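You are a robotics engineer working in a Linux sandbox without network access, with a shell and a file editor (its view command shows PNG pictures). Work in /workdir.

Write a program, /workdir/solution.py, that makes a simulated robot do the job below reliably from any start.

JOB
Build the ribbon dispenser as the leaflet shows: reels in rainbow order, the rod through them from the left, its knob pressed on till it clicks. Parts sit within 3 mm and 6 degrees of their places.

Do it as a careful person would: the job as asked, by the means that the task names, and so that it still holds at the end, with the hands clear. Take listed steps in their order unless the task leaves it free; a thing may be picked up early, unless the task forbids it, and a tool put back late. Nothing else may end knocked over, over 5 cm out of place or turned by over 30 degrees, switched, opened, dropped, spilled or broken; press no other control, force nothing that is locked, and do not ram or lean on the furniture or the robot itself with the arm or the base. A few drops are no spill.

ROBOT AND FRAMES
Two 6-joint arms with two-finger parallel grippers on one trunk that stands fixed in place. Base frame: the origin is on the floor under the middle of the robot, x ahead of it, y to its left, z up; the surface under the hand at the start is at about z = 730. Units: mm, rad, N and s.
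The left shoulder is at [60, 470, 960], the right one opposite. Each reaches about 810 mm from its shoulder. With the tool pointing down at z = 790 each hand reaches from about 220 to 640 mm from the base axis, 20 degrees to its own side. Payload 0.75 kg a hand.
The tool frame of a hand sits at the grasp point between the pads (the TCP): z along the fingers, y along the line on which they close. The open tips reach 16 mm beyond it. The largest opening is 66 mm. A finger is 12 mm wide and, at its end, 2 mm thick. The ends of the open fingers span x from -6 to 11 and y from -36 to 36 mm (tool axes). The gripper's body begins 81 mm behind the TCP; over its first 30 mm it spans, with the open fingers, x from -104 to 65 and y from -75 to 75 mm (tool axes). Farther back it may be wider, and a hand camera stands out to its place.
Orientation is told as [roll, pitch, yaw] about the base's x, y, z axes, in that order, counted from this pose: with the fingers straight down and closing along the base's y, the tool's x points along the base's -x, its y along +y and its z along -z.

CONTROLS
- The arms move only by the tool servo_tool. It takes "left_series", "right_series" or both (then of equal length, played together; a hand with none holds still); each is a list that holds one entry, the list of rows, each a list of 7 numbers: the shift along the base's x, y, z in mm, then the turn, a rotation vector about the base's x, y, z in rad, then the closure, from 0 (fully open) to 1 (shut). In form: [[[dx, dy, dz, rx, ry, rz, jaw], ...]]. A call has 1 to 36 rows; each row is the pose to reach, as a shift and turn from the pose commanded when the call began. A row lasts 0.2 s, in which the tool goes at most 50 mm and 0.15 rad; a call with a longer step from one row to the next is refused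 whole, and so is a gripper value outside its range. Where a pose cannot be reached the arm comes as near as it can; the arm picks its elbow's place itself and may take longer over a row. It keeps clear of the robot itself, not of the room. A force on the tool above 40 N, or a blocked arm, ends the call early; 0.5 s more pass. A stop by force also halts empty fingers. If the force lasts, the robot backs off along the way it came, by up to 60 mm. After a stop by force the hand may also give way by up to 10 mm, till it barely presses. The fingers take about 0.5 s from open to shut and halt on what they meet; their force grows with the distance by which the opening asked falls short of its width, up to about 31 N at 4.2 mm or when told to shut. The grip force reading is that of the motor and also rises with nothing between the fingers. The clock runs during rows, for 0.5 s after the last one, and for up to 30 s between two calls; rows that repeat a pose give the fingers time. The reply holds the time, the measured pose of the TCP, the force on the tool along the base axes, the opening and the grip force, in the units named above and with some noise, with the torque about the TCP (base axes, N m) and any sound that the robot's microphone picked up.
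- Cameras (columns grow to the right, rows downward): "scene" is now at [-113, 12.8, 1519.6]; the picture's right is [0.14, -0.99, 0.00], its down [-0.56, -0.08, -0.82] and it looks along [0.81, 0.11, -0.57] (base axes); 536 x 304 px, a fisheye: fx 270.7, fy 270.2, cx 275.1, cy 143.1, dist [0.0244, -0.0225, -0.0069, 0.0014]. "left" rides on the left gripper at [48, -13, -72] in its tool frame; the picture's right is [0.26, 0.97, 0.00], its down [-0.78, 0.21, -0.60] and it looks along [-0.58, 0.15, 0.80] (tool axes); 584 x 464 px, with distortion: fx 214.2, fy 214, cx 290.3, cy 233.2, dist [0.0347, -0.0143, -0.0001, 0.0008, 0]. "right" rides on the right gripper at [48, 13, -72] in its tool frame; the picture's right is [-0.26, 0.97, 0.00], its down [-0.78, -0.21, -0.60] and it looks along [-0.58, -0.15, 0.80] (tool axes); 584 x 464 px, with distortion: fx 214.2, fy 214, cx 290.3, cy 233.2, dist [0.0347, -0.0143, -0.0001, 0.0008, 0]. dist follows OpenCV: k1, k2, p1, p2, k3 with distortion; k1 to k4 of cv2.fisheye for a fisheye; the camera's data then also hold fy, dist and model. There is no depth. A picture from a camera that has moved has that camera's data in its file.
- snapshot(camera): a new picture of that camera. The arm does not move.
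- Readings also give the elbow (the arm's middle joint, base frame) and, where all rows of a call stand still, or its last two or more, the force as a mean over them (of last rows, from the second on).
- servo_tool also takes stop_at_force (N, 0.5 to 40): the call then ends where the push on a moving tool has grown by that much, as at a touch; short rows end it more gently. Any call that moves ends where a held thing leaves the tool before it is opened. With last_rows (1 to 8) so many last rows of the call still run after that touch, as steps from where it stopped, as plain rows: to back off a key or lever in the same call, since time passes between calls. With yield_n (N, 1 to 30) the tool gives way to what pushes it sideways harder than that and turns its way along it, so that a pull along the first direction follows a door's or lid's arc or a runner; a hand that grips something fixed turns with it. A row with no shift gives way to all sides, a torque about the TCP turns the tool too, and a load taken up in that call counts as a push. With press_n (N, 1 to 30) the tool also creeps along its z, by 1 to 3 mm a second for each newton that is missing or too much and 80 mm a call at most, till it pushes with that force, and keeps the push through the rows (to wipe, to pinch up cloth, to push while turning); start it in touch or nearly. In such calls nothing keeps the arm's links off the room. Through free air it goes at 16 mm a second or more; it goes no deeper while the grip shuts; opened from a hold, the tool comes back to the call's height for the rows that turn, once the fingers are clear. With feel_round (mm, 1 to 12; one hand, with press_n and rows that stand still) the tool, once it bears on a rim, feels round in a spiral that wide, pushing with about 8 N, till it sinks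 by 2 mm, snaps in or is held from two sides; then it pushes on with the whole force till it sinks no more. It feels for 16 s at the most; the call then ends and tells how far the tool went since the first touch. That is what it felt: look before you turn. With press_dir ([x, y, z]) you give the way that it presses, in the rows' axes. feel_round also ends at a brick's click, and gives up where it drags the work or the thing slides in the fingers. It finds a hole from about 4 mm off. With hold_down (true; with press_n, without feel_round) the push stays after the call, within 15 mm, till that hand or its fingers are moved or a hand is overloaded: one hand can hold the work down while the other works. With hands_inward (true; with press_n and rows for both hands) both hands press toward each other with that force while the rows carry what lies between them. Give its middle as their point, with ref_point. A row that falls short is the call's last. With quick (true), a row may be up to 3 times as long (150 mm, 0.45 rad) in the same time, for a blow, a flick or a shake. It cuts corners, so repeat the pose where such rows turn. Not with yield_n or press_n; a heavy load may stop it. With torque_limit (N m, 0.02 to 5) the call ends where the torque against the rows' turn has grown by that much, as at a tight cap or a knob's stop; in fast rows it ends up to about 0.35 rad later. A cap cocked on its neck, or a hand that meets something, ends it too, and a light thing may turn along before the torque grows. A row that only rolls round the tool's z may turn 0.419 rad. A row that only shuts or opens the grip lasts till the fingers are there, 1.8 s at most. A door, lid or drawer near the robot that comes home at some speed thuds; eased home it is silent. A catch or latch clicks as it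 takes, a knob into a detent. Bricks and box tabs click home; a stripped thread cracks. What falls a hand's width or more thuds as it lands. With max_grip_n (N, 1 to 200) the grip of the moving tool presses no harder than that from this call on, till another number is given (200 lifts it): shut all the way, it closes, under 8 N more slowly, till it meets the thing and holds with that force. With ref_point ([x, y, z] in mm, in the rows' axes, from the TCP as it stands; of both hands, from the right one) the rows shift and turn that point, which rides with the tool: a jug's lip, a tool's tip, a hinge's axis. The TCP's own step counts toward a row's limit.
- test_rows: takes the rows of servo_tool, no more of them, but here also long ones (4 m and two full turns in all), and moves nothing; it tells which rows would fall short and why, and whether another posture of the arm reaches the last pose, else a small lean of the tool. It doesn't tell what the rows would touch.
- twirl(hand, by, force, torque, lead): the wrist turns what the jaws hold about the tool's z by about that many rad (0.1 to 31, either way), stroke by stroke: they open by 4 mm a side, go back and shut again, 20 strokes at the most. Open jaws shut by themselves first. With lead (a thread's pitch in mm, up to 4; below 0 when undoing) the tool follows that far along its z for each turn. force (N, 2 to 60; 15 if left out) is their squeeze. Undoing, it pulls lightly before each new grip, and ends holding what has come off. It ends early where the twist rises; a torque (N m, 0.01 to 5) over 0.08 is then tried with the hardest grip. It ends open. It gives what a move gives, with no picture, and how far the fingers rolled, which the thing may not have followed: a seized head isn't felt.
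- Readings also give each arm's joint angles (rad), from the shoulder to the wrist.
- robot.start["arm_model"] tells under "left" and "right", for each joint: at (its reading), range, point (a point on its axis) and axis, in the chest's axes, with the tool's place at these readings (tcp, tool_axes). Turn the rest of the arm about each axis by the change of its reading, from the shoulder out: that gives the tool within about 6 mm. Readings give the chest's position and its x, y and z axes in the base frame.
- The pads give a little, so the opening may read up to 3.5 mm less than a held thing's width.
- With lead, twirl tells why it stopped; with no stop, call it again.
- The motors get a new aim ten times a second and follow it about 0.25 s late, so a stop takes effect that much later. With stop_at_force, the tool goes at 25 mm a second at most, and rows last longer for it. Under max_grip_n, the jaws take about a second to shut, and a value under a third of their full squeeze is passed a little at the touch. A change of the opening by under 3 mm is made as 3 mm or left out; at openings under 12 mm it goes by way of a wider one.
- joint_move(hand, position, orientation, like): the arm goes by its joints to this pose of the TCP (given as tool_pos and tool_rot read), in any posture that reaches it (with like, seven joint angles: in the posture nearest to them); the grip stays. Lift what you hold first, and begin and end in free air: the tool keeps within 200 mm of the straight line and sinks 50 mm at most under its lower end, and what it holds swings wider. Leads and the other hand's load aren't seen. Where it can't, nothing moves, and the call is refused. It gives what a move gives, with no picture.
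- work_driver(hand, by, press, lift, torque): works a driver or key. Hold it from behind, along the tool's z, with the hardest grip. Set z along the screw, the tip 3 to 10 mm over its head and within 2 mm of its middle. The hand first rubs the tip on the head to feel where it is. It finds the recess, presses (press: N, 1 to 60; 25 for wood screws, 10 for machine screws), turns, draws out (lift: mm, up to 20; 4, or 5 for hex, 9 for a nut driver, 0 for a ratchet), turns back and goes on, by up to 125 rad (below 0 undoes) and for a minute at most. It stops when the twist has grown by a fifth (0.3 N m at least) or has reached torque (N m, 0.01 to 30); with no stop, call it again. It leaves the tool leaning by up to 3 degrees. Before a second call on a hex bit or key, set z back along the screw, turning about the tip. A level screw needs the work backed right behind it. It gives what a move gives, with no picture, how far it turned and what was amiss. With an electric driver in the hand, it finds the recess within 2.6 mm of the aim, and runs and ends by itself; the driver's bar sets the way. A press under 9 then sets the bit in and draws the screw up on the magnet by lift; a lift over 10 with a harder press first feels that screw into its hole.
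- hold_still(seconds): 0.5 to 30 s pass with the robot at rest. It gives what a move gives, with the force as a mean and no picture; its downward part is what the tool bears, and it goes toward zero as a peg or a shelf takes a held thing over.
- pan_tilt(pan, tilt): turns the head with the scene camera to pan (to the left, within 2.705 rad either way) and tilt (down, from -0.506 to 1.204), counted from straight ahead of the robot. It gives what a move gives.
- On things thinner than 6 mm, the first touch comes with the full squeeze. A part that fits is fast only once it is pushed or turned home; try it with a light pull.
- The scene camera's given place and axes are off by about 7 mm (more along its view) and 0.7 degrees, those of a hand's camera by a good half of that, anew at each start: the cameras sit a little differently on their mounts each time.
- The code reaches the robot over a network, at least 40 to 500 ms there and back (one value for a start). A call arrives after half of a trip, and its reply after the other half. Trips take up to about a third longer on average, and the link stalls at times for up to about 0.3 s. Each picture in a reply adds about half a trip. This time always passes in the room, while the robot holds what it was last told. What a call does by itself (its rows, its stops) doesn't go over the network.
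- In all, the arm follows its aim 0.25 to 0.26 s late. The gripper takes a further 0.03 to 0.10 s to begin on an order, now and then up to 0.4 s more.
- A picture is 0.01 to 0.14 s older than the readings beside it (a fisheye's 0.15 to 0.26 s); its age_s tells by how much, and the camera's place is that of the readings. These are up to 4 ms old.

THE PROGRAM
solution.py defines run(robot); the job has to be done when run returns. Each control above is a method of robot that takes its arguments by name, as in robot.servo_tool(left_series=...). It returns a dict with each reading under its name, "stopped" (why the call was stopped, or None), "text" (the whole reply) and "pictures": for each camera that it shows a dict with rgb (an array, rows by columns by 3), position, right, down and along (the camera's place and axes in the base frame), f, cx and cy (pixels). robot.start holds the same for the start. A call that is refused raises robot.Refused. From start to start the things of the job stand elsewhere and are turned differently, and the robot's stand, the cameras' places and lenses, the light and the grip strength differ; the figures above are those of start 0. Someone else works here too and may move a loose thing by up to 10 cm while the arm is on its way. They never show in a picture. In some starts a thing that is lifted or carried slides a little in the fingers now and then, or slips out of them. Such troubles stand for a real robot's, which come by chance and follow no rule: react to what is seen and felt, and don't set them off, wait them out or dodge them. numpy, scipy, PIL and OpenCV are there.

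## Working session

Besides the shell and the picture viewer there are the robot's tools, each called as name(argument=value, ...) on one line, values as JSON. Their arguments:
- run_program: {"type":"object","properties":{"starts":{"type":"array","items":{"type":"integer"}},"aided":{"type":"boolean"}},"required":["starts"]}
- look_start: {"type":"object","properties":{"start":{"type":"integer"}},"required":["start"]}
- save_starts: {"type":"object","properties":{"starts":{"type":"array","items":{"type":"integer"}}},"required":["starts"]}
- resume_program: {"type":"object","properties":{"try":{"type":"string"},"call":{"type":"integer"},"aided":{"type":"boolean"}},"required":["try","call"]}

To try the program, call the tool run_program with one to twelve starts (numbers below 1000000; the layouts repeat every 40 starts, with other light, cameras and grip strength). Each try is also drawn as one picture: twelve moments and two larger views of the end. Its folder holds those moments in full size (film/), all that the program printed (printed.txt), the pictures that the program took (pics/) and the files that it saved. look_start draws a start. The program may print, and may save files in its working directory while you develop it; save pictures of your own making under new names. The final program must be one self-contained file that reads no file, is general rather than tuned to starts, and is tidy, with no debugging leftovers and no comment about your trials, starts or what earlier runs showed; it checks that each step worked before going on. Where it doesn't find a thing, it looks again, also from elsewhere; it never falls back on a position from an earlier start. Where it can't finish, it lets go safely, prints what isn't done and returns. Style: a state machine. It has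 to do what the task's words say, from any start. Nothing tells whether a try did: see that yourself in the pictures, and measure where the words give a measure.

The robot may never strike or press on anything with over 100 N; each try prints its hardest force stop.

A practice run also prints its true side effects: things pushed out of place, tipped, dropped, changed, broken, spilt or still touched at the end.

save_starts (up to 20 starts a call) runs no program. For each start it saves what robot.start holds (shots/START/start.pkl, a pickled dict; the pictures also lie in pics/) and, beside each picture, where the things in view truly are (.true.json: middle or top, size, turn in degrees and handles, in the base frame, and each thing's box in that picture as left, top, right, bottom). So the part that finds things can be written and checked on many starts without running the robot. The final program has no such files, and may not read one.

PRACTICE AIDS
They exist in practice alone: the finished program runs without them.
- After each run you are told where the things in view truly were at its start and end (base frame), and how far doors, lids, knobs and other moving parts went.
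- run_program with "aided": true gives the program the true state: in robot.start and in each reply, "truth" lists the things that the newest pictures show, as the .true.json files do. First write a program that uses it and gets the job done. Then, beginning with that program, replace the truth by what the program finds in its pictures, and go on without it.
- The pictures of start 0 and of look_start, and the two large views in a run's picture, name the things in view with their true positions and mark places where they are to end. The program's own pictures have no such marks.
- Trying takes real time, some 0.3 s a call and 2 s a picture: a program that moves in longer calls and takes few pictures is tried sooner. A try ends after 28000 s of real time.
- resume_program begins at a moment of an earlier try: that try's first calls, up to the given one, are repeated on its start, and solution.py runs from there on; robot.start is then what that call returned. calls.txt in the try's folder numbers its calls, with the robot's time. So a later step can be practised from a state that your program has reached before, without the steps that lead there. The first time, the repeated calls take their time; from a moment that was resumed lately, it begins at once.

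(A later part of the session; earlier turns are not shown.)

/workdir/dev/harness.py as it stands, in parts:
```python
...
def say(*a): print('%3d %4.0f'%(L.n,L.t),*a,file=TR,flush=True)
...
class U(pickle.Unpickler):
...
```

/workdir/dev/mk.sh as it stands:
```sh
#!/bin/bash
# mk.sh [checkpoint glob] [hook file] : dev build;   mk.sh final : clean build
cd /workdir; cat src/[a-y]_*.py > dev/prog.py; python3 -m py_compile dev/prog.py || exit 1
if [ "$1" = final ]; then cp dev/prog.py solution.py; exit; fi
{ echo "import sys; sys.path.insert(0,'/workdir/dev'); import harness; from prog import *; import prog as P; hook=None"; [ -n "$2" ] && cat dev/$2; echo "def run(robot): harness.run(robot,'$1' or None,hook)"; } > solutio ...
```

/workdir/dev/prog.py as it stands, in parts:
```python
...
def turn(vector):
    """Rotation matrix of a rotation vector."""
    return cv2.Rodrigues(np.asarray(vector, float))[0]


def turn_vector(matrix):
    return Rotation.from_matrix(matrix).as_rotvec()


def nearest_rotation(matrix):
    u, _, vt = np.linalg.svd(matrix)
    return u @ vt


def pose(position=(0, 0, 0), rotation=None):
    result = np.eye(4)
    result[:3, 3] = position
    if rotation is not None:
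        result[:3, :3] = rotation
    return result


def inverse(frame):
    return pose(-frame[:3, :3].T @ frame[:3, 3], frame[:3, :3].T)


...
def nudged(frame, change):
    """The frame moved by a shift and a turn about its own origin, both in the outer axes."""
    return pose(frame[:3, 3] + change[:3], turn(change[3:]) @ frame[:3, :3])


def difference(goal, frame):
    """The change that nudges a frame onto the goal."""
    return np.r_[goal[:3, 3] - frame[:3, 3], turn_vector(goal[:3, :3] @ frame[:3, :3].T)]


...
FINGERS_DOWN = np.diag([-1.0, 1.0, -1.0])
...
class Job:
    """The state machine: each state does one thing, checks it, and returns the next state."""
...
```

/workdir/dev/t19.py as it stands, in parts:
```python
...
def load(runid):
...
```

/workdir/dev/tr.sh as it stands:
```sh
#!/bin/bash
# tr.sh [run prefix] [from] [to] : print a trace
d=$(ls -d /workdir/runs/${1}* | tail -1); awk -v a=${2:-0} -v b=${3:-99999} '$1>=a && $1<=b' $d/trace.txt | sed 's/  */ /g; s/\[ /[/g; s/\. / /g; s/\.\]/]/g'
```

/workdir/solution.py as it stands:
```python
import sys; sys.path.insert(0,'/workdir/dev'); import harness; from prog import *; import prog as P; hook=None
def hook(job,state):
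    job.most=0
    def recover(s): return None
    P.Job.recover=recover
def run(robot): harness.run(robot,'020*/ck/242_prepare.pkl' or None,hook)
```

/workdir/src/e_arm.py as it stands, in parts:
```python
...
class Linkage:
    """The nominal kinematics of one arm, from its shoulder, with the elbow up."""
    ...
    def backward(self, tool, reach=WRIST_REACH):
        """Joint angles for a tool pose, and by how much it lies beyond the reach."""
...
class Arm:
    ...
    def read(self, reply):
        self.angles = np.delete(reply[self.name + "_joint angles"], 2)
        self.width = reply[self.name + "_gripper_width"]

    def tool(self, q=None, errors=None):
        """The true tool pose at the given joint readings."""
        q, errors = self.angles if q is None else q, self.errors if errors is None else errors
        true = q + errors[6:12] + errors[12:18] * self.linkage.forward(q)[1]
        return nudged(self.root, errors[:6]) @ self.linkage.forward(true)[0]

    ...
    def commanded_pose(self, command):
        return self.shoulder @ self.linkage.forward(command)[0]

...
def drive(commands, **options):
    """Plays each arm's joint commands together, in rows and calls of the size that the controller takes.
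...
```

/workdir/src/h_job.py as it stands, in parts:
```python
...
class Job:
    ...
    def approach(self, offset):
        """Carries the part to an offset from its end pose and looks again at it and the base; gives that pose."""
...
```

```bash
cd /workdir/dev; cat t19.py; cat lib.py | head -40
```

```text
from lib import *
np.set_printoptions(precision=1,suppress=True,linewidth=200)
import harness
def load(runid):
    run=glob.glob(f'/workdir/runs/{runid}*')[0]; L=pickle.load(open(run+'/log.pkl','rb')); out=[]
    cks={}
    for f in sorted(glob.glob(run+'/ck/*')):
        cks[int(os.path.basename(f)[:3])]=f
    C={}; ok={}; last={}; arms=None
    for n,name,k,r in L:
        if n-1 in cks:
            job=harness.U(open(cks[n-1],'rb')).load()[0]; arms={a.name:a for a in job.bench.arms}
            for h,a in arms.items(): C[h]=a.commanded_pose(a.command); ok[h]=a.in_step; last[h]=a.angles
        if name=='joint_move':
            h=k['hand']; C[h]=pose(k['position'],Rotation.from_euler('xyz',k['orientation']).as_matrix()@FINGERS_DOWN); ok[h]=True
        if name=='servo_tool':
            for h,a in arms.items():
                if h+'_series' in k:
                    rows=np.array(k[h+'_series'][0]); Cs=[C[h]]+[nudged(C[h],x[:6]) for x in rows]; C[h]=Cs[-1]
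                    if r['stopped']: ok[h]=False
                    cs=np.array([a.linkage.backward(inverse(a.shoulder)@c,700)[0] for c in Cs]); q=np.delete(r[h+'_joint angles'],2)
                    if ok[h]: out.append(dict(n=n,h=h,cs=cs,q0=last[h],q=q,F=np.array(r[h+'_force']),load=a.linkage.forward(q)[1],sense=a.linkage.sense,t=r['t'],T=a.read_pose(r),C=C[h],sh=a.shoulder))
        for h in last:
            if h+'_joint angles' in r: last[h]=np.delete(r[h+'_joint angles'],2)
    return out
if __name__=='__main__':
    D=load('018')+load('020')+load('024'); pickle.dump(D,open('arm.pkl','wb')); print(len(D))
    rows=[]
    for d in D:
        cs=d['cs']; 
        if len(cs)<7 or d['h']!='right': continue
        v=cs[-1]-cs[-6]
        if abs(v[1])<.008 or abs(v[2])<.008: continue
        rows.append((np.sign(v[1]),np.sign(v[2]),d['q'][2],d['load'][1],d['load'][2],*(1000*(cs[-1]-d['q'])[[1,2,4]]),np.sign(v[4]),d['n'],*d['F']))
    for r in sorted(rows): print(np.array(r))
import glob, pickle, json, time, sys, os
for _f in sorted(glob.glob('/workdir/src/[a-y]_*.py')): exec(compile(open(_f).read(),_f,'exec'))
np.set_printoptions(precision=2,suppress=True,linewidth=170)
def pics(run):
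    L=pickle.load(open(glob.glob(f'/workdir/runs/{run}*/log.pkl')[0],'rb')); out=[]; last=None
    for n,k,r in L:
        if 'left_tool_pos' in r: last=r
        for c,p in (r.get('pictures') or {}).items(): out.append((c,p,last,r))
    return out
def show(name,im): cv2.imwrite(f'/workdir/v/{name}.png',np.clip(im,0,255).astype(np.uint8)[:,:,::-1])
def tile(ims,cols):
    H=max(i.shape[0] for i in ims)+3; W=max(i.shape[1] for i in ims)+3
    o=np.zeros(((len(ims)+cols-1)//cols*H,cols*W,3),np.uint8)
    for k,i in enumerate(ims): o[k//cols*H:k//cols*H+i.shape[0],k%cols*W:k%cols*W+i.shape[1]]=i
    return o
def overlay(view,sets,box=None,s=2,g=0.7,flip=True):
    im=(255*(view.rgb/255)**g).astype(np.uint8); H,W=im.shape[:2]
    if flip: im=im[::-1,::-1]
    x0,y0,x1,y1=box or (0,0,W,H)
    im=cv2.copyMakeBorder(np.ascontiguousarray(im),400,400,400,400,0)
    im=cv2.resize(im[400+y0:400+y1,400+x0:400+x1],None,fx=s,fy=s,interpolation=cv2.INTER_CUBIC)
    for t in sets:
        if not len(t.points): continue
        gap,w=t.match(view,t.points,1.0); px=view.pixels(view.project(t.points)[0])
        if flip: px=[W-1,H-1]-px
        for p,gp,ww in zip((px-[x0,y0]+.5)*s-.5,gap,w):
            c=(0,255,0) if abs(gp)<.5 and ww>.03 else (255,255,0) if abs(gp)<1.2 and ww>.01 else (255,0,0)
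            cv2.circle(im,(int(p[0]*8),int(p[1]*8)),8,c,-1,cv2.LINE_AA,3)
    return im
def around(view,point,r):
    p=[583,463]-view.pixels(view.project(np.array([point],float))[0])[0]; x,y=int(p[0]),int(p[1]); return (x-r,y-r,x+r,y+r)
def kit(rail=None):
    b=[(BOARD,pose()),(BASE,pose())]+[(CHEEK,pose((x,y,0))) for x,y in CHEEK_STANDS]+[(ROD,pose(ROD_STAND)),(KNOB,pose(KNOB_STAND))]
    b+=[(REELS[c],pose((x,y,27))) for c,(x,y) in zip(['yellow','blue','orange','green','red','purple'],REEL_STANDS)]
    if rail is not None: b.append((RAIL,pose((rail[0],rail[1],5),turn([0,0,np.radians(rail[2]+90)]))))
    return b
NC={'left':np.array([[0.256,-0.7758,-0.5767,48.15],[0.9667,0.2055,0.1527,-13.05],[0,-0.5965,0.8026,-72.12],[0,0,0,1]]),
'right':np.array([[-0.256,-0.7758,-0.5767,48.86],[0.9667,-0.2055,-0.1527,12.43],[0,-0.5965,0.8026,-72.22],[0,0,0,1]])}
for _h in NC: _u,_s,_v=np.linalg.svd(NC[_h][:3,:3]); NC[_h][:3,:3]=_u@_v
def fingers(tool,w): return [(FINGERS[s],tool@pose((0,s*w/2,0))) for s in SIGNS]
```

```bash
cd /workdir/dev; cat > t20.py <<'E'
import pickle, numpy as np
np.set_printoptions(precision=1,suppress=True,linewidth=200,formatter={'float':lambda x:'%6.1f'%x})
D=pickle.load(open('arm.pkl','rb'))
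for d in D[-22:-3]:
    cs=d['cs']
    print(d['n'],len(cs)-2,'dc',1000*(cs[-1]-cs[0]),'dq',1000*(d['q']-d['q0']),'c-q',1000*(cs[-1]-d['q']))
print(D[-5]['q'],D[-5]['load'])
E
python3 t20.py
```

```text
294 9 dc [ -46.3 -143.6   76.7  -48.0   65.1   29.0] dq [ -42.0 -129.0   72.0  -46.0   63.0   24.0] c-q [  -4.8  -36.8    2.8    0.7    0.9    1.3]
296 31 dc [ 375.0  207.8 -527.4 -744.8  523.9 -684.4] dq [ 367.0  181.0 -533.0 -740.0  537.0 -682.0] c-q [   3.2  -10.0    8.4   -4.1  -12.1   -1.1]
298 13 dc [ 172.5  198.2 -328.3 -183.7   24.2  224.1] dq [ 171.0  202.0 -319.0 -178.0   18.0  214.0] c-q [   4.7  -13.8   -1.0   -9.8   -5.9    9.1]
300 27 dc [-111.5 -254.7  553.8  374.9 -317.6 -1525.0] dq [-105.0 -226.0  541.0  361.0 -313.0 -1510.0] c-q [  -1.9  -42.5   11.8    4.1  -10.5   -5.9]
302 8 dc [  18.1  142.7  -42.7   -3.8  -82.6   14.1] dq [  14.0  108.0  -21.0   -3.0  -85.0    7.0] c-q [   2.2   -7.8   -9.9    3.3   -8.1    1.2]
303 1 dc [  -2.2    0.3   -1.1    2.3    2.1   -8.2] dq [   0.0    0.0   -2.0    0.0    0.0    0.0] c-q [   0.0   -7.5   -8.9    5.6   -6.0   -7.1]
305 1 dc [   0.0    0.0    0.0    0.0    0.0    0.0] dq [   0.0    0.0    0.0    0.0    0.0    0.0] c-q [   0.0   -7.5   -8.9    5.6   -6.0   -7.1]
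307 7 dc [  -0.0  -99.7   -2.2  -16.3   71.8   22.4] dq [   0.0  -67.0   -3.0   -7.0   66.0   13.0] c-q [   0.0  -40.1   -8.2   -3.7   -0.1    2.3]
309 25 dc [-198.7  165.6 -488.1   29.1  407.5 -458.9] dq [-195.0  140.0 -512.0   23.0  423.0 -449.0] c-q [  -3.7  -14.6   15.8    2.4  -15.6   -7.6]
311 4 dc [ -14.7  -61.7   90.3   46.9  -94.3  -37.4] dq [ -16.0  -23.0   84.0   42.0  -88.0  -42.0] c-q [  -2.3  -53.3   22.1    7.3  -22.0   -2.9]
312 1 dc [   2.2   -3.5    2.9    0.6   -2.3    2.8] dq [   0.0   -8.0   12.0    3.0  -12.0   -2.0] c-q [  -0.1  -48.8   13.0    4.9  -12.3    1.9]
314 3 dc [  -0.0   36.7    8.6   -9.8  -11.5   -3.6] dq [   0.0    0.0   19.0   -9.0  -19.0   -1.0] c-q [  -0.1  -12.1    2.5    4.0   -4.8   -0.6]
315 5 dc [   4.5    2.2   -3.3   13.1   -0.3   -0.5] dq [   3.0    1.0   -5.0   11.0    2.0    5.0] c-q [   1.4  -10.9    4.2    6.2   -7.1   -6.1]
316 4 dc [  -6.2    0.1   -0.4  -10.3   -0.3   -0.6] dq [  -1.0    2.0   -3.0   -4.0    3.0   -4.0] c-q [  -3.7  -12.8    6.8   -0.1  -10.4   -2.7]
317 2 dc [  -0.5    7.5    9.8   10.1  -18.3   -4.5] dq [  -2.0    7.0    8.0    9.0  -16.0   -8.0] c-q [  -2.2  -12.3    8.6    1.0  -12.7    0.8]
319 1 dc [  -2.3  -17.7  -15.5    5.4   -0.8    5.2] dq [   0.0    0.0  -17.0    0.0    2.0    7.0] c-q [  -4.5  -30.0   10.1    6.4  -15.5   -1.0]
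320 5 dc [  19.2   52.2  -61.0  -52.6   59.1   33.9] dq [  12.0   33.0  -51.0  -45.0   47.0   36.0] c-q [   2.7  -10.8    0.2   -1.2   -3.4   -3.0]
321 5 dc [  -1.0   10.8   28.1    1.0   -7.2  -11.0] dq [  -2.0    0.0    9.0    3.0   -7.0   -5.0] c-q [   3.7   -0.0   19.2   -3.2   -3.6   -9.1]
323 1 dc [   0.0    0.0    0.0    0.0    0.0    0.0] dq [   2.0   11.0   14.0   -2.0    0.0   -5.0] c-q [   1.7  -11.0    5.2   -1.2   -3.6   -4.1]
[   0.7    0.9    0.9    0.1    1.2   -0.8] [   0.0   13.6    5.6   -0.1    0.1    0.0]
```

```bash
cd /workdir/dev; cat > k7.py <<'E'
def hook(job,state):
    import numpy as np
    def exp():
        b=job.bench; a=job.arm; job.approach(45*Z)
        def rep(tag): P.say(tag,'c-q',1000*(a.command-a.angles),'q',1000*(a.angles-q0))
        def go(dc,rows,tag,hold=0):
            c=a.command; drive({a:[c+np.array(dc)*1e-3*s for s in np.arange(1,rows+1)/rows]+[c+np.array(dc)*1e-3]*hold}); rep(tag)
        q0=a.angles.copy(); P.say('q0',q0*100); rep('start')
        z=[0]*6
        go(z,3,'hold3'); go(z,10,'hold10')
        go([0,-45,90,0,-45,0],4,'in'); go(z,1,'hold1'); go(z,3,'hold3'); go(z,10,'hold10')
        go([0,45,-90,0,45,0],4,'out'); go(z,1,'hold1'); go(z,3,'hold3'); go(z,10,'hold10')
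        go([0,-12,0,0,0,0],1,'sh-12'); go([0,-12,0,0,0,0],1,'sh-12'); go([0,12,0,0,0,0],1,'sh+12'); go([0,12,0,0,0,0],1,'sh+12')
        for i in range(6): go([0,0,4,0,0,0],1,'el+4')
        for i in range(8): go([0,0,-4,0,0,0],1,'el-4')
        for i in range(4): go([0,0,0,0,4,0],1,'wr+4')
        for i in range(5): go([0,0,0,0,-4,0],1,'wr-4')
        return None
    P.Job.exp=lambda s: exp()
    return job.exp
E
sed -i 's/^def hook(job,state):\n    import/&/' k7.py; ./mk.sh '024*/ck/308_fit_rail.pkl' k7.py; grep -n "pickle.dump((job" harness.py
```

```text
71:        os.makedirs('ck',exist_ok=True); pickle.dump((job,state.__name__,L.n),open('ck/%03d_%s.pkl'%(L.n,state.__name__),'wb'))
```

resume_program(try="024_start0", call=308)

```text
start 0: the program ran to its end; ended at 706 s after 39 calls; force stops 0; side effects: rd rail is still touched; picture: runs/025_start0/film.png
truly, at the start (base frame, mm): end cheek middle [575.0, 260.0, 777.0], turned -90.0 degrees; end cheek middle [575.0, 180.0, 777.0], turned -90.0 degrees; red satin reel middle [575.0, -290.0, 763.0], turned 9.0 degrees; orange satin reel middle [475.0, -350.0, 763.0], turned 10.0 degrees; yellow satin reel middle [475.0, -230.0, 763.0], turned 15.0 degrees; green satin reel middle [575.0, -230.0, 763.0], turned 11.0 degrees; blue satin reel middle [475.0, -290.0, 763.0], turned 12.0 degrees; purple satin reel middle [575.0, -350.0, 763.0], turned 7.0 degrees; reel rod middle [404.0, 217.0, 753.0], turned 0.0 degrees; tie rail middle [396.0, -19.0, 741.0], turned 73.0 degrees; rod knob middle [371.0, -290.0, 747.0], turned 180.0 degrees; ribbon project board middle [470.0, -30.0, 741.0], turned -90.0 degrees; dispenser base middle [500.0, -50.0, 752.0], turned -90.0 degrees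; folded yellow t-shirt middle [505.0, -554.0, 761.0], turned -89.0 degrees; folded yellow t-shirt middle [515.0, -550.0, 740.0], turned -91.0 degrees
truly, at the end (base frame, mm): end cheek middle [500.0, 25.0, 781.0], turned -90.0 degrees; end cheek middle [500.0, -128.0, 781.0], turned -90.0 degrees; red satin reel middle [500.0, 5.0, 779.0], turned 0.0 degrees; orange satin reel middle [500.0, -18.0, 779.0], turned -180.0 degrees; yellow satin reel middle [500.0, -40.0, 779.0], turned 0.0 degrees; green satin reel middle [500.0, -63.0, 779.0], turned 0.0 degrees; blue satin reel middle [500.0, -85.0, 779.0], turned 0.0 degrees; purple satin reel middle [500.0, -108.0, 779.0], turned 0.0 degrees; reel rod middle [500.0, -48.0, 778.0], turned 0.0 degrees; tie rail middle [501.0, -51.0, 862.0], turned 90.0 degrees; dispenser base middle [500.0, -52.0, 752.0], turned -90.0 degrees; ribbon project board middle [470.0, -31.0, 741.0], turned -90.0 degrees; dispenser leaflet middle [857.0, -41.0, 863.0], turned -88.0 degrees
```

```bash
cd /workdir/dev; ./tr.sh 025 | grep -v -e colour -e ' cam ' | sed 's/ sd \[.*//'
```

```text
308 0 STATE <lambda> tie rail
309 659 move r 21 at [-0.8 -18.4 143.2] err [-0.2 1.2 -0.6 0 0.1 0.1] F [-6 -6 -1]
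310 659 fit BASE 89 0.71 [0.1 0.1 -0.1 -0 0 -0 ]
310 659 fit RAIL 121 0.74 [0 -0 0 -0 -0 0]
310 659 fit RAIL 123 0.74 [-0.4 -0 0.2 -0.1 0.1 0 ]
310 659 q0 [70.9 88.5 78 12.4 133.5 -79.2]
310 659 start c-q [-3.6 -16.4 2.6 2.6 -8.8 -3.7] q [0 0 0 0 0 0]
311 661 hold3 c-q [-3.6 -16.4 2.6 2.6 -8.8 -3.7] q [0 0 0 0 0 0]
312 664 hold10 c-q [-3.6 -16.4 2.6 2.6 -8.8 -3.7] q [0 0 0 0 0 0]
313 666 in c-q [-3.6 -45.4 5.6 2.6 -8.8 -1.7] q [0 -16 87 0 -45 -2]
314 666 hold1 c-q [-3.6 -45.4 5.6 2.6 -8.8 -1.7] q [0 -16 87 0 -45 -2]
315 668 hold3 c-q [-3.6 -45.4 5.6 2.6 -8.8 -1.7] q [0 -16 87 0 -45 -2]
316 671 hold10 c-q [-3.6 -45.4 5.6 2.6 -8.8 -1.7] q [0 -16 87 0 -45 -2]
317 672 out c-q [-3.6 -12.4 -4.4 2.6 -1.8 -1.7] q [0 -4 7 0 -7 -2]
318 674 hold1 c-q [-3.6 -12.4 -4.4 2.6 -1.8 -1.7] q [0 -4 7 0 -7 -2]
319 675 hold3 c-q [-3.6 -12.4 -4.4 2.6 -1.8 -1.7] q [0 -4 7 0 -7 -2]
320 678 hold10 c-q [-3.6 -12.4 -4.4 2.6 -1.8 -1.7] q [0 -4 7 0 -7 -2]
321 679 sh-12 c-q [-3.6 -26.4 0.6 2.6 -5.8 -1.7] q [0 -2 2 0 -3 -2]
322 680 sh-12 c-q [-3.6 -36.4 7.6 2.6 -10.8 0.3] q [0 -4 -5 0 2 -4]
323 681 sh+12 c-q [-3.6 -26.4 -4.4 2.6 0.2 0.3] q [0 -2 7 0 -9 -4]
324 682 sh+12 c-q [-3.6 -14.4 -1.4 4.6 -1.8 2.3] q [0 -2 4 -2 -7 -6]
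325 683 el+4 c-q [-3.6 -18.4 4.6 2.6 -10.8 2.3] q [0 2 2 0 2 -6]
326 684 el+4 c-q [-3.6 -19.4 12.6 2.6 -10.8 2.3] q [0 3 -2 0 2 -6]
327 685 el+4 c-q [-3.6 -19.4 9.6 2.6 -6.8 -1.7] q [0 3 5 0 -2 -2]
328 686 el+4 c-q [-3.6 -19.4 9.6 2.6 -8.8 -1.7] q [0 3 9 0 0 -2]
329 687 el+4 c-q [-3.6 -19.4 4.6 2.6 -5.8 0.3] q [0 3 18 0 -3 -4]
330 688 el+4 c-q [-1.6 -19.4 -5.4 0.6 -1.8 2.3] q [-2 3 32 2 -7 -6]
331 689 el-4 c-q [-1.6 -19.4 3.6 0.6 -8.8 2.3] q [-2 3 19 2 0 -6]
332 690 el-4 c-q [-1.6 -19.4 2.6 0.6 -8.8 2.3] q [-2 3 16 2 0 -6]
333 691 el-4 c-q [-1.6 -19.4 3.6 0.6 -8.8 2.3] q [-2 3 11 2 0 -6]
334 692 el-4 c-q [-1.6 -19.4 -1.4 0.6 -1.8 2.3] q [-2 3 12 2 -7 -6]
335 693 el-4 c-q [-1.6 -19.4 -2.4 0.6 -3.8 2.3] q [-2 3 9 2 -5 -6]
336 694 el-4 c-q [-1.6 -18.4 2.6 0.6 -10.8 2.3] q [-2 2 0 2 2 -6]
337 695 el-4 c-q [-1.6 -18.4 3.6 0.6 -10.8 2.3] q [-2 2 -5 2 2 -6]
338 696 el-4 c-q [-1.6 -18.4 6.6 0.6 -10.8 2.3] q [-2 2 -12 2 2 -6]
339 698 wr+4 c-q [-1.6 -18.4 6.6 0.6 -8.8 2.3] q [-2 2 -12 2 4 -6]
340 698 wr+4 c-q [-1.6 -19.4 6.6 0.6 -4.8 2.3] q [-2 3 -12 2 4 -6]
341 700 wr+4 c-q [-1.6 -18.4 4.6 0.6 -8.8 2.3] q [-2 2 -10 2 12 -6]
342 701 wr+4 c-q [-1.6 -18.4 4.6 0.6 -4.8 2.3] q [-2 2 -10 2 12 -6]
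343 702 wr-4 c-q [-1.6 -18.4 4.6 0.6 -8.8 2.3] q [-2 2 -10 2 12 -6]
344 703 wr-4 c-q [-1.6 -19.4 8.6 0.6 -12.8 2.3] q [-2 3 -14 2 12 -6]
345 704 wr-4 c-q [-1.6 -23.4 -0.4 0.6 -1.8 -1.7] q [-2 7 -5 2 -3 -2]
346 705 wr-4 c-q [-1.6 -21.4 -2.4 0.6 -5.8 -1.7] q [-2 5 -3 2 -3 -2]
347 706 wr-4 c-q [-1.6 -21.4 -0.4 0.6 -9.8 -1.7] q [-2 5 -5 2 -3 -2]
347 706 END real 46 s
```

```bash
cd /workdir/dev; cat > t21.py <<'E'
from t19 import *
D=load('025')
np.set_printoptions(precision=2,suppress=True,linewidth=200,formatter={'float':lambda x:'%8.2f'%x})
for d in D:
    C=d['C']; e=Rotation.from_matrix(C[:3,:3]@FINGERS_DOWN).as_euler('xyz')
    print(d['n'],C[:3,3],e*1000,'read-C',difference(d['T'],C)*[1,1,1,1000,1000,1000], (1000*(d['cs'][-1]-d['q']))[[1,2,4]])
E
python3 t21.py
```

```text
309 [  500.54   -62.63   888.74] [  -27.84  -204.35  1483.69] read-C [   -3.04    -0.37    -8.94   -16.09    15.05     1.00] [  -16.39     2.59    -8.76]
311 [  500.54   -62.63   888.74] [  -27.84  -204.35  1483.69] read-C [   -3.04    -0.37    -8.94   -16.09    15.05     1.00] [  -16.39     2.59    -8.76]
312 [  500.54   -62.63   888.74] [  -27.84  -204.35  1483.69] read-C [   -3.04    -0.37    -8.94   -16.09    15.05     1.00] [  -16.39     2.59    -8.76]
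313 [  494.45   -68.21   887.17] [  -28.01  -203.68  1478.08] read-C [   -4.35    -1.49   -24.87   -33.65    33.80     2.64] [  -45.39     5.59    -8.76]
314 [  494.45   -68.21   887.17] [  -28.01  -203.68  1478.08] read-C [   -4.35    -1.49   -24.87   -33.65    33.80     2.64] [  -45.39     5.59    -8.76]
315 [  494.45   -68.21   887.17] [  -28.01  -203.68  1478.08] read-C [   -4.35    -1.49   -24.87   -33.65    33.80     2.64] [  -45.39     5.59    -8.76]
316 [  494.45   -68.21   887.17] [  -28.01  -203.68  1478.08] read-C [   -4.35    -1.49   -24.87   -31.66    33.60     2.67] [  -45.39     5.59    -8.76]
317 [  500.54   -62.63   888.74] [  -27.84  -204.35  1483.69] read-C [   -3.04    -0.67    -9.54   -15.27    13.00     1.61] [  -12.39    -4.41    -1.76]
318 [  500.54   -62.63   888.74] [  -27.84  -204.35  1483.69] read-C [   -3.04    -0.67    -9.54   -15.27    13.00     1.61] [  -12.39    -4.41    -1.76]
319 [  500.54   -62.63   888.74] [  -27.84  -204.35  1483.69] read-C [   -3.04    -0.67    -9.54   -15.27    13.00     1.61] [  -12.39    -4.41    -1.76]
320 [  500.54   -62.63   888.74] [  -27.84  -204.35  1483.69] read-C [   -3.04    -0.67    -9.54   -15.27    13.00     1.61] [  -12.39    -4.41    -1.76]
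321 [  501.16   -62.10   895.94] [  -36.46  -212.89  1485.48] read-C [   -3.36    -1.10   -15.64   -23.06    22.12     1.60] [  -26.39     0.59    -5.76]
322 [  501.72   -61.63   903.14] [  -45.11  -221.42  1487.34] read-C [   -3.22    -0.97   -20.14   -27.15    27.95     3.02] [  -36.39     7.59   -10.76]
323 [  501.16   -62.10   895.94] [  -36.46  -212.89  1485.48] read-C [   -3.26    -0.70   -16.94   -21.08    21.94     2.62] [  -26.39    -4.41     0.24]
324 [  500.54   -62.63   888.74] [  -27.84  -204.35  1483.69] read-C [   -2.14    -0.37    -9.44   -13.46    10.85     3.23] [  -14.39    -1.41    -1.76]
325 [  499.87   -63.20   887.42] [  -24.98  -201.50  1483.12] read-C [   -2.47    -0.60    -9.02   -15.33    14.12     4.38] [  -18.39     4.59   -10.76]
326 [  499.20   -63.77   886.09] [  -22.11  -198.65  1482.55] read-C [   -1.60     0.27    -7.59   -12.73    11.08     4.38] [  -19.39    12.59   -10.76]
327 [  498.52   -64.35   884.78] [  -19.26  -195.79  1481.99] read-C [   -1.62     0.05    -8.58   -12.85    11.26     1.94] [  -19.39     9.59    -6.76]
328 [  497.84   -64.93   883.46] [  -16.40  -192.94  1481.44] read-C [   -1.74    -0.07    -8.76   -13.87    12.50     0.67] [  -19.39     9.59    -8.76]
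329 [  497.15   -65.52   882.15] [  -13.55  -190.08  1480.89] read-C [   -2.05    -0.48   -10.55   -15.81    14.81     1.55] [  -19.39     4.59    -5.76]
330 [  496.46   -66.11   880.84] [  -10.70  -187.22  1480.36] read-C [   -3.36    -1.19   -13.64   -18.56    19.18     2.76] [  -19.39    -5.41    -1.76]
331 [  497.15   -65.52   882.15] [  -13.55  -190.08  1480.89] read-C [   -2.85    -1.48   -11.15   -17.46    18.90     4.26] [  -19.39     3.59    -8.76]
332 [  497.84   -64.93   883.46] [  -16.40  -192.94  1481.44] read-C [   -3.04    -1.07   -11.26   -17.25    19.70     3.92] [  -19.39     2.59    -8.76]
333 [  498.52   -64.35   884.78] [  -19.26  -195.79  1481.99] read-C [   -2.62    -1.15   -10.68   -16.39    16.51     2.85] [  -19.39     3.59    -8.76]
334 [  499.20   -63.77   886.09] [  -22.11  -198.65  1482.55] read-C [   -2.50    -0.73   -12.59   -16.27    16.34     2.30] [  -19.39    -1.41    -1.76]
335 [  499.87   -63.20   887.42] [  -24.98  -201.50  1483.12] read-C [   -2.77    -1.40   -12.32   -17.04    17.25     1.94] [  -19.39    -2.41    -3.76]
336 [  500.54   -62.63   888.74] [  -27.84  -204.35  1483.69] read-C [   -3.14    -1.37   -10.74   -17.66    20.10     2.95] [  -18.39     2.59   -10.76]
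337 [  501.21   -62.06   890.07] [  -30.71  -207.20  1484.28] read-C [   -3.11    -1.34   -10.57   -16.54    19.85     3.40] [  -18.39     3.59   -10.76]
338 [  501.87   -61.49   891.40] [  -33.58  -210.04  1484.87] read-C [   -2.47    -0.91    -9.50   -14.59    17.56     3.45] [  -18.39     6.59   -10.76]
339 [  501.26   -61.99   891.27] [  -30.71  -207.25  1484.78] read-C [   -1.86    -0.41    -9.37   -12.05    14.52     2.95] [  -18.39     6.59    -8.76]
340 [  500.64   -62.48   891.14] [  -27.83  -204.45  1484.70] read-C [   -1.44    -0.02    -9.64   -11.49    11.65     2.43] [  -19.39     6.59    -4.76]
341 [  500.03   -62.97   891.01] [  -24.96  -201.65  1484.62] read-C [   -2.23    -0.73    -9.61   -13.34    15.88     3.26] [  -18.39     4.59    -8.76]
342 [  499.41   -63.47   890.89] [  -22.09  -198.85  1484.56] read-C [   -1.61    -0.23    -9.49   -10.79    12.84     2.76] [  -18.39     4.59    -4.76]
343 [  500.03   -62.97   891.01] [  -24.96  -201.65  1484.62] read-C [   -2.23    -0.73    -9.61   -13.34    15.88     3.26] [  -18.39     4.59    -8.76]
344 [  500.64   -62.48   891.14] [  -27.83  -204.45  1484.70] read-C [   -2.54    -1.02    -9.24   -16.05    16.97     3.38] [  -19.39     8.59   -12.76]
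345 [  501.26   -61.99   891.27] [  -30.71  -207.25  1484.78] read-C [   -2.36    -0.91   -13.77   -16.75    17.91     0.51] [  -23.39    -0.41    -1.76]
346 [  501.87   -61.49   891.40] [  -33.58  -210.04  1484.87] read-C [   -3.07    -1.41   -13.90   -19.27    20.98    -0.99] [  -21.39    -2.41    -5.76]
347 [  502.49   -61.00   891.54] [  -36.46  -212.84  1484.97] read-C [   -3.49    -1.90   -13.84   -19.82    23.84    -0.47] [  -21.39    -0.41    -9.76]
```

```bash
cd /workdir/dev; cat > t22.py <<'E'
from t19 import *
D=load('025')
np.set_printoptions(precision=1,suppress=True,linewidth=200,formatter={'float':lambda x:'%6.1f'%x})
lk=Linkage(D[0]['sense'])
def qz(C,p,r,mode):
    pos=np.round(C[:3,3]/p)*p if p else C[:3,3]; R=C[:3,:3]
    if r and mode=='e': R=Rotation.from_euler('xyz',np.round(Rotation.from_matrix(R@FINGERS_DOWN).as_euler('xyz')/r)*r).as_matrix()@FINGERS_DOWN
    if r and mode=='v': R=turn(np.round(turn_vector(R)/r)*r)
    if r and mode=='q': R=Rotation.from_quat(np.round(Rotation.from_matrix(R).as_quat()/r)*r).as_matrix()
    return pose(pos,R)
for d in D[12:]:
    out=[]
    for p,r,m in [(0,0,''),(1,0,''),(0,.01,'e'),(1,.01,'e'),(0,.01,'q')]:
        c=lk.backward(inverse(d['sh'])@qz(d['C'],p,r,m),700)[0]; out.append((1000*(c-d['q']))[[1,2,4]])
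    print(d['n'],(1000*(d['q']-d['q0']))[[1,2,4]],'|',*out)
E
python3 t22.py; python3 - <<'E'
import pickle,glob
L=pickle.load(open(glob.glob('/workdir/runs/025*/log.pkl')[0],'rb'))
print(L[20][2]); print(L[20][3]['text'])
E
```

```text
322 [  -2.0   -7.0    5.0] | [ -36.4    7.6  -10.8] [ -36.5    8.3  -11.2] [ -38.9   12.2  -15.2] [ -39.0   12.9  -15.7] [ -44.5   24.1  -26.1]
323 [   2.0   12.0  -11.0] | [ -26.4   -4.4    0.2] [ -26.8   -3.9    0.1] [ -26.3   -4.8    0.5] [ -26.7   -4.3    0.3] [ -25.4   -6.0    1.8]
324 [   0.0   -3.0    2.0] | [ -14.4   -1.4   -1.8] [ -13.9   -3.2   -0.3] [ -13.2   -4.3    0.7] [ -12.7   -6.1    2.1] [  -4.1  -21.7   17.1]
325 [   4.0   -2.0    9.0] | [ -18.4    4.6  -10.8] [ -16.9    3.1  -10.8] [ -13.6   -4.8   -1.9] [ -12.0   -6.4   -1.9] [ -12.8   -6.3   -0.5]
326 [   1.0   -4.0    0.0] | [ -19.4   12.6  -10.8] [ -21.1   16.1  -12.6] [ -19.1   12.2  -10.3] [ -20.8   15.7  -12.1] [ -18.3   10.8   -8.9]
327 [   0.0    7.0   -4.0] | [ -19.4    9.6   -6.8] [ -16.1    2.5   -3.0] [ -23.5   18.0  -14.6] [ -20.3   11.1  -11.0] [ -22.8   16.6  -13.3]
328 [   0.0    4.0    2.0] | [ -19.4    9.6   -8.8] [ -18.7    9.8   -9.6] [ -20.1   10.7  -10.0] [ -19.4   10.9  -10.9] [ -26.8   24.5  -22.8]
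329 [   0.0    9.0   -3.0] | [ -19.4    4.6   -5.8] [ -21.7    9.5   -8.3] [ -16.6   -0.7   -0.7] [ -19.0    4.3   -3.2] [  -9.1  -15.8   13.4]
330 [   0.0   14.0   -4.0] | [ -19.4   -5.4   -1.8] [ -21.1   -2.8   -2.8] [ -21.0   -2.0   -4.9] [ -22.7    0.7   -6.0] [ -13.6  -16.7    8.9]
331 [   0.0  -13.0    7.0] | [ -19.4    3.6   -8.8] [ -21.7    8.5  -11.3] [ -16.6   -1.7   -3.7] [ -19.0    3.3   -6.2] [  -9.1  -16.8   10.4]
332 [   0.0   -3.0    0.0] | [ -19.4    2.6   -8.8] [ -18.7    2.8   -9.6] [ -20.1    3.7  -10.0] [ -19.4    3.9  -10.9] [ -26.8   17.5  -22.8]
333 [   0.0   -5.0    0.0] | [ -19.4    3.6   -8.8] [ -16.1   -3.5   -5.0] [ -23.5   12.0  -16.6] [ -20.3    5.1  -13.0] [ -22.8   10.6  -15.3]
334 [   0.0    1.0   -7.0] | [ -19.4   -1.4   -1.8] [ -21.1    2.1   -3.6] [ -19.1   -1.8   -1.3] [ -20.8    1.7   -3.1] [ -18.3   -3.2    0.1]
335 [   0.0   -3.0    2.0] | [ -19.4   -2.4   -3.8] [ -17.9   -3.9   -3.8] [ -14.6  -11.8    5.1] [ -13.0  -13.4    5.1] [ -13.8  -13.3    6.5]
336 [  -1.0   -9.0    7.0] | [ -18.4    2.6  -10.8] [ -17.9    0.8   -9.3] [ -17.2   -0.3   -8.3] [ -16.7   -2.1   -6.9] [  -8.1  -17.7    8.1]
337 [   0.0   -5.0    0.0] | [ -18.4    3.6  -10.8] [ -19.1    5.1  -11.6] [ -20.7    8.3  -15.1] [ -21.4    9.8  -16.0] [ -26.5   20.0  -26.0]
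338 [   0.0   -7.0    0.0] | [ -18.4    6.6  -10.8] [ -15.7    2.9   -9.8] [ -16.1    2.2   -6.6] [ -13.4   -1.6   -5.6] [ -22.0   14.1  -17.6]
339 [   0.0    0.0    2.0] | [ -18.4    6.6   -8.8] [ -19.5    9.6  -10.7] [ -20.7   11.4  -13.2] [ -21.8   14.4  -15.1] [ -26.5   23.2  -24.1]
340 [   1.0    0.0    0.0] | [ -19.4    6.6   -4.8] [ -15.8    0.3   -2.1] [ -18.2    3.8   -2.4] [ -14.7   -2.5    0.3] [  -9.0  -13.8   14.1]
341 [  -1.0    2.0    8.0] | [ -18.4    4.6   -8.8] [ -18.6    5.0   -9.0] [ -13.6   -4.8   -0.0] [ -13.8   -4.4   -0.3] [ -12.8   -6.3    1.4]
342 [   0.0    0.0    0.0] | [ -18.4    4.6   -4.8] [ -18.5    4.4   -4.6] [ -18.3    4.5   -4.6] [ -18.4    4.3   -4.5] [ -17.5    3.0   -3.2]
343 [   0.0    0.0    0.0] | [ -18.4    4.6   -8.8] [ -18.6    5.0   -9.0] [ -13.6   -4.8   -0.0] [ -13.8   -4.4   -0.3] [ -12.8   -6.3    1.4]
344 [   1.0   -4.0    0.0] | [ -19.4    8.6  -12.8] [ -15.8    2.3  -10.1] [ -18.2    5.8  -10.4] [ -14.7   -0.5   -7.7] [  -9.0  -11.8    6.1]
345 [   4.0    9.0  -15.0] | [ -23.4   -0.4   -1.8] [ -24.5    2.6   -3.7] [ -25.7    4.4   -6.2] [ -26.8    7.4   -8.1] [ -31.5   16.2  -17.1]
346 [  -2.0    2.0    0.0] | [ -21.4   -2.4   -5.8] [ -18.7   -6.1   -4.8] [ -19.1   -6.8   -1.6] [ -16.4  -10.6   -0.6] [ -25.0    5.1  -12.6]
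347 [   0.0   -2.0    0.0] | [ -21.4   -0.4   -9.8] [ -23.8    2.6  -10.4] [ -22.7    1.8  -12.0] [ -25.1    4.8  -12.6] [ -20.4   -2.1   -8.1]
{'right_series': [[[-0.6868261371251947, -0.5853096390113706, -1.3111945403555865, -0.0025944707523511998, 0.00304445750753631, -6.811094795071478e-17, 1.0], [-0.6868261371251947, -0.5853096390113706, -1.3111945403555865, -0.0025944707523511998, 0.00304445750753631, -6.811094795071478e-17, 1.0]]]}
t: 687.1
left_tool_pos: [330.3, 410.8, 990.3]
left_tool_rot: [0.002, -0.004, 0.005]
left_force: [3.4, -0.3, 0.1]
left_ft_torque: [-0.09, -0.08, 0.04]
left_gripper_width: 0.0
left_finger_force: 24.0
left_joint angles: [0.216, -0.243, 0.0, 2.068, -0.003, 1.314, 0.222]
left_elbow: [46.0, 473.0, 1266.1]
right_tool_pos: [495.1, -66.0, 871.6]
right_tool_rot: [0.0, -0.173, 1.48]
right_force: [3.1, 3.2, 1.0]
right_ft_torque: [-0.1, 0.07, -0.04]
right_gripper_width: 20.9
right_finger_force: 31.1
right_joint angles: [0.709, 0.888, 0.0, 0.798, 0.124, 1.332, -0.796]
right_elbow: [265.0, -294.0, 1102.9]
right joints allow a turn about the tool's z of: [3.84, -2.269]
chest position: [0.1, -0.0, 960.1]
chest axes: [[1.0, 0.0, 0.0], [0.0, 1.0, 0.0], [0.0, 0.0, 1.0]]
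head pan, tilt: [0.134, 0.606]
```

```bash
cd /workdir/dev; cat > k8.py <<'E'
def hook(job,state):
    import numpy as np
    def exp():
        b=job.bench; a=job.arm; job.approach(65*Z)
        def rep(tag): P.say(tag,'c-q',1000*(a.command-a.angles),'q',1000*(a.angles-q0),'tcp',difference(a.tool(),T0)[:3])
        def go(dc,rows,tag,hold=0):
            c=a.command; drive({a:[c+np.array(dc)*1e-3*s for s in np.arange(1,rows+1)/rows]+[c+np.array(dc)*1e-3]*hold}); rep(tag)
        def jm(dc,tag):
            a.command=a.command+np.array(dc)*1e-3
            goal=a.commanded_pose(a.command); angles = Rotation.from_matrix(goal[:3, :3] @ FINGERS_DOWN).as_euler("xyz")
            a.read(a.robot.joint_move(hand=a.name, position=goal[:3, 3].tolist(), orientation=angles.tolist(), like=np.insert(a.angles, 2, 0).tolist())); rep(tag)
        q0=a.angles.copy(); T0=a.tool(); P.say('q0',q0*100); rep('start')
        for i in range(5): go([0,0,.1*(-1)**i,0,0,0],1,'tiny')
        for i in range(3): go([0,0,.1*(-1)**i,0,0,0],8,'tiny8')
        for i in range(6): jm([0,0,4,0,0,0],'jm el+4')
        for i in range(6): jm([0,0,-4,0,0,0],'jm el-4')
        for i in range(5): jm([0,3,0,0,0,0],'jm sh+3')
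        for i in range(5): go([0,3,0,0,0,0],1,'sh+3')
        return None
    P.Job.exp=lambda s: exp()
    return job.exp
E
./mk.sh '024*/ck/308_fit_rail.pkl' k8.py
```

```text
(no output)
```

resume_program(try="024_start0", call=308)

```text
start 0: the program ran to its end; ended at 692 s after 32 calls; force stops 0; side effects: rd rail is still touched; picture: runs/026_start0/film.png
truly, at the start (base frame, mm): end cheek middle [575.0, 260.0, 777.0], turned -90.0 degrees; end cheek middle [575.0, 180.0, 777.0], turned -90.0 degrees; red satin reel middle [575.0, -290.0, 763.0], turned 9.0 degrees; orange satin reel middle [475.0, -350.0, 763.0], turned 10.0 degrees; yellow satin reel middle [475.0, -230.0, 763.0], turned 15.0 degrees; green satin reel middle [575.0, -230.0, 763.0], turned 11.0 degrees; blue satin reel middle [475.0, -290.0, 763.0], turned 12.0 degrees; purple satin reel middle [575.0, -350.0, 763.0], turned 7.0 degrees; reel rod middle [404.0, 217.0, 753.0], turned 0.0 degrees; tie rail middle [396.0, -19.0, 741.0], turned 73.0 degrees; rod knob middle [371.0, -290.0, 747.0], turned 180.0 degrees; ribbon project board middle [470.0, -30.0, 741.0], turned -90.0 degrees; dispenser base middle [500.0, -50.0, 752.0], turned -90.0 degrees; folded yellow t-shirt middle [505.0, -554.0, 761.0], turned -89.0 degrees; folded yellow t-shirt middle [515.0, -550.0, 740.0], turned -91.0 degrees
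truly, at the end (base frame, mm): end cheek middle [500.0, 25.0, 781.0], turned -90.0 degrees; end cheek middle [500.0, -128.0, 781.0], turned -90.0 degrees; red satin reel middle [500.0, 5.0, 779.0], turned 0.0 degrees; orange satin reel middle [500.0, -18.0, 779.0], turned -180.0 degrees; yellow satin reel middle [500.0, -40.0, 779.0], turned 0.0 degrees; green satin reel middle [500.0, -63.0, 779.0], turned 0.0 degrees; blue satin reel middle [500.0, -85.0, 779.0], turned 0.0 degrees; purple satin reel middle [500.0, -108.0, 779.0], turned 0.0 degrees; reel rod middle [500.0, -48.0, 778.0], turned 0.0 degrees; tie rail middle [498.0, -53.0, 867.0], turned 90.0 degrees; dispenser base middle [500.0, -52.0, 752.0], turned -90.0 degrees; ribbon project board middle [470.0, -31.0, 741.0], turned -90.0 degrees; dispenser leaflet middle [857.0, -41.0, 863.0], turned -88.0 degrees
```

```bash
cd /workdir/dev; ./tr.sh 026 | grep -v -e colour -e ' cam ' -e ' fit '| sed 's/ sd \[.*//'
```

```text
308 0 STATE <lambda> tie rail
309 659 move r 21 at [-1 -18.2 163 ] err [-0.4 1.4 -0.8 0.2 0 0 ] F [-6 -5 -1]
310 659 q0 [70.9 87.3 73.7 12.4 138.6 -78.4]
310 659 start c-q [-3.7 -12.3 -6.3 1.3 -0.6 -3.2] q [0 0 0 0 0 0] tcp [0 0 0]
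311 661 tiny c-q [-3.7 -12.3 -6.2 1.3 -0.6 -3.2] q [0 0 0 0 0 0] tcp [0 0 0]
312 662 tiny c-q [-3.7 -12.3 -6.3 1.3 -0.6 -3.2] q [0 0 0 0 0 0] tcp [0 0 0]
313 663 tiny c-q [-3.7 -12.3 -6.2 1.3 -0.6 -3.2] q [0 0 0 0 0 0] tcp [0 0 0]
314 664 tiny c-q [-3.7 -12.3 -4.3 1.3 -0.6 -3.2] q [0 0 -2 0 0 0] tcp [0.3 0.3 0.6]
315 665 tiny c-q [-3.7 -12.3 -4.2 1.3 -0.6 -3.2] q [0 0 -2 0 0 0] tcp [0.3 0.3 0.6]
316 667 tiny8 c-q [-3.7 -12.3 -4.1 1.3 -0.6 -3.2] q [0 0 -2 0 0 0] tcp [0.3 0.3 0.6]
317 670 tiny8 c-q [-3.7 -12.3 -4.2 1.3 -0.6 -3.2] q [0 0 -2 0 0 0] tcp [0.3 0.3 0.6]
318 672 tiny8 c-q [-3.7 -12.3 -4.1 1.3 -0.6 -3.2] q [0 0 -2 0 0 0] tcp [0.3 0.3 0.6]
319 673 jm el+4 c-q [-3.7 -13.3 -2.1 1.3 -2.6 -2.2] q [0 1 0 0 2 -1] tcp [-0.4 -0.3 -0.6]
320 674 jm el+4 c-q [-3.7 -15.3 -3.1 1.3 -0.6 -2.2] q [0 3 5 0 0 -1] tcp [-0.9 -0.8 -3.4]
321 675 jm el+4 c-q [-3.7 -15.3 -1.1 1.3 -5.6 -2.2] q [0 3 7 0 5 -1] tcp [-2 -1.7 -4.1]
322 676 jm el+4 c-q [-3.7 -17.3 -5.1 1.3 -2.6 -2.2] q [0 5 15 0 2 -1] tcp [-3 -2.5 -7.7]
323 676 jm el+4 c-q [-3.7 -15.3 -6.1 3.3 -0.6 -0.2] q [0 3 20 -2 0 -3] tcp [-3.1 -3.2 -8.2]
324 677 jm el+4 c-q [-3.7 -17.3 -2.1 3.3 -2.6 -0.2] q [0 5 20 -2 2 -3] tcp [-3.5 -3.5 -9.4]
325 678 jm el-4 c-q [-3.7 -17.3 -6.1 3.3 -2.6 -0.2] q [0 5 20 -2 2 -3] tcp [-3.5 -3.5 -9.4]
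326 679 jm el-4 c-q [-3.7 -15.3 -3.1 3.3 -7.6 -0.2] q [0 3 13 -2 7 -3] tcp [-3.1 -3.1 -6.1]
327 680 jm el-4 c-q [-3.7 -17.3 -4.1 3.3 -2.6 -0.2] q [0 5 10 -2 2 -3] tcp [-1.9 -2.1 -6.2]
328 680 jm el-4 c-q [-3.7 -15.3 -5.1 3.3 -3.6 -0.2] q [0 3 7 -2 3 -3] tcp [-1.5 -1.8 -4.1]
329 681 jm el-4 c-q [-3.7 -17.3 3.9 3.3 -10.6 -0.2] q [0 5 -6 -2 10 -3] tcp [-0.6 -1 -1.3]
330 682 jm el-4 c-q [-3.7 -19.3 4.9 1.3 -12.6 1.8] q [0 7 -11 0 12 -5] tcp [-0.4 -0.3 -0.8]
331 683 jm sh+3 c-q [-1.7 -16.3 2.9 1.3 -9.6 1.8] q [-2 7 -9 0 9 -5] tcp [0.5 -1.1 -1.4]
332 684 jm sh+3 c-q [-1.7 -13.3 0.9 1.3 -9.6 1.8] q [-2 7 -7 0 9 -5] tcp [0.2 -1.3 -2 ]
333 685 jm sh+3 c-q [-1.7 -10.3 -6.1 -0.7 -0.6 3.8] q [-2 7 0 2 0 -7] tcp [0.2 -0.8 -4.1]
334 685 jm sh+3 c-q [-1.7 -8.3 -11.1 -0.7 -0.6 3.8] q [-2 8 5 2 0 -7] tcp [-0.6 -1.6 -6.2]
335 686 jm sh+3 c-q [-1.7 -9.3 -7.1 -0.7 -0.6 3.8] q [-2 12 1 2 0 -7] tcp [-0.2 -1.2 -7.3]
336 687 sh+3 c-q [-1.7 -9.3 -7.1 -0.7 -0.6 3.8] q [-2 15 1 2 0 -7] tcp [-0.3 -1.3 -9.1]
337 688 sh+3 c-q [-1.7 -10.3 -6.1 -0.7 -0.6 3.8] q [-2 19 0 2 0 -7] tcp [-0.4 -1.4 -11.1]
338 689 sh+3 c-q [-1.7 -10.3 -6.1 -0.7 1.4 -0.2] q [-2 22 0 2 -2 -3] tcp [-0.2 -1.3 -12.8]
339 690 sh+3 c-q [-1.7 -7.3 -6.1 -0.7 -0.6 -0.2] q [-2 22 0 2 0 -3] tcp [-0.6 -1.5 -12.9]
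340 691 sh+3 c-q [-1.7 -10.3 -6.1 -0.7 -0.6 -0.2] q [-2 28 0 2 0 -3] tcp [-0.9 -1.8 -16.4]
340 691 END real 31 s
```

```bash
cd /workdir/dev; cat > t23.py <<'E'
from t19 import *
from scipy.optimize import minimize
def load2(runid):
    run=glob.glob(f'/workdir/runs/{runid}*')[0]; L=pickle.load(open(run+'/log.pkl','rb')); out=[]
    a=harness.U(open(sorted(glob.glob(run+'/ck/*'))[0],'rb')).load()[0].bench.right; C=a.commanded_pose(a.command); q0=a.angles
    for n,name,k,r in L:
        if name=='joint_move': C=pose(k['position'],Rotation.from_euler('xyz',k['orientation']).as_matrix()@FINGERS_DOWN)
        elif name=='servo_tool': C=nudged(C,np.array(k['right_series'][0][-1][:6]))
        else: continue
        q=np.delete(r['right_joint angles'],2); out.append((n,C,q0,q)); q0=q
    return out,a
D,a=load2('025'); D2,_=load2('026'); D=D[11:]+D2[9:]
lk=a.linkage
def qz(C,p,r,mode,off):
    pos=np.round((C[:3,3]-off)/p)*p+off if p else C[:3,3]; R=C[:3,:3]
    if mode=='e': R=Rotation.from_euler('xyz',np.round(Rotation.from_matrix(R@FINGERS_DOWN).as_euler('xyz')/r)*r).as_matrix()@FINGERS_DOWN
    if mode=='v': R=turn(np.round(turn_vector(R)/r)*r)
    if mode=='q': R=Rotation.from_quat(np.round(Rotation.from_matrix(R).as_quat()/r)*r).as_matrix()
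    if mode=='m': R=nearest_rotation(np.round(R/r)*r)
    return pose(pos,R)
Q0=np.array([d[2] for d in D]); Q=np.array([d[3] for d in D]); res=[]
rng=np.random.default_rng(0)
for p,off in [(0,0),(.5,0),(1,0),(2,0),(2,1)]+[(p,rng.random(3)*p) for p in (1,1.5,2) for i in range(30)]:
  for r,m in [(0,'')]+([(r,m) for r in (.002,.005,.01,np.radians(.5),np.radians(1)) for m in 'evqm'] if np.isscalar(off) else []):
    c=np.array([lk.backward(inverse(a.shoulder)@qz(d[1],p,r,m,off),700)[0] for d in D]); tot=[]
    for j in (2,4):
        best=min((np.sqrt(np.mean((np.clip(Q0[:,j],c[:,j]-g-f,c[:,j]-g+f)-Q[:,j])**2))*1000,g*1000,f*1000) for g in np.arange(-12,8)*1e-3 for f in np.arange(0,10)*1e-3); tot+=best
    res.append((tot[0]+tot[3],p,r,m,np.round(tot,1),off))
res.sort(key=lambda r:r[0])
for r in res[:12]+[r for r in res if r[1]==0 and r[2]==0]: print(*r)
E
python3 t23.py
```

```text
8.017914383237617 0 0.002 q [ 4.4 -1.   3.   3.6 -4.   2. ] 0
8.091655486151739 1 0  [ 4.2  1.   5.   3.9 -6.   2. ] [1.  0.7 0.7]
8.118267425220258 1.5 0  [ 4.7  1.   8.   3.4 -4.   4. ] [1.2 0.7 0.3]
8.187302819229656 2 0  [ 4.5  0.   5.   3.7 -6.   2. ] [1.2 1.2 1.9]
8.189181167027963 1 0  [ 4.4  0.   6.   3.8 -7.   3. ] [0.1 0.7 0.6]
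8.249664491446866 1.5 0  [ 4.7  0.   7.   3.6 -4.   4. ] [1.3 0.8 0.5]
8.291621565399078 0 0.002 v [ 4.6  0.   4.   3.7 -6.   2. ] 0
8.296132813190155 0 0  [ 4.5  0.   4.   3.8 -5.   2. ] 0
8.330006776556532 1.5 0  [ 4.7  0.   8.   3.6 -5.   4. ] [1.2 0.8 0.4]
8.332971654592004 1.5 0  [ 4.7  0.   7.   3.6 -7.   5. ] [1.1 0.8 1.4]
8.373560008861265 1 0  [ 4.5 -1.   6.   3.9 -6.   3. ] [0.2 0.9 0.5]
8.381836906924333 1.5 0  [ 4.6  3.   8.   3.8 -5.   4. ] [1.3 0.3 0.2]
8.296132813190155 0 0  [ 4.5  0.   4.   3.8 -5.   2. ] 0
```

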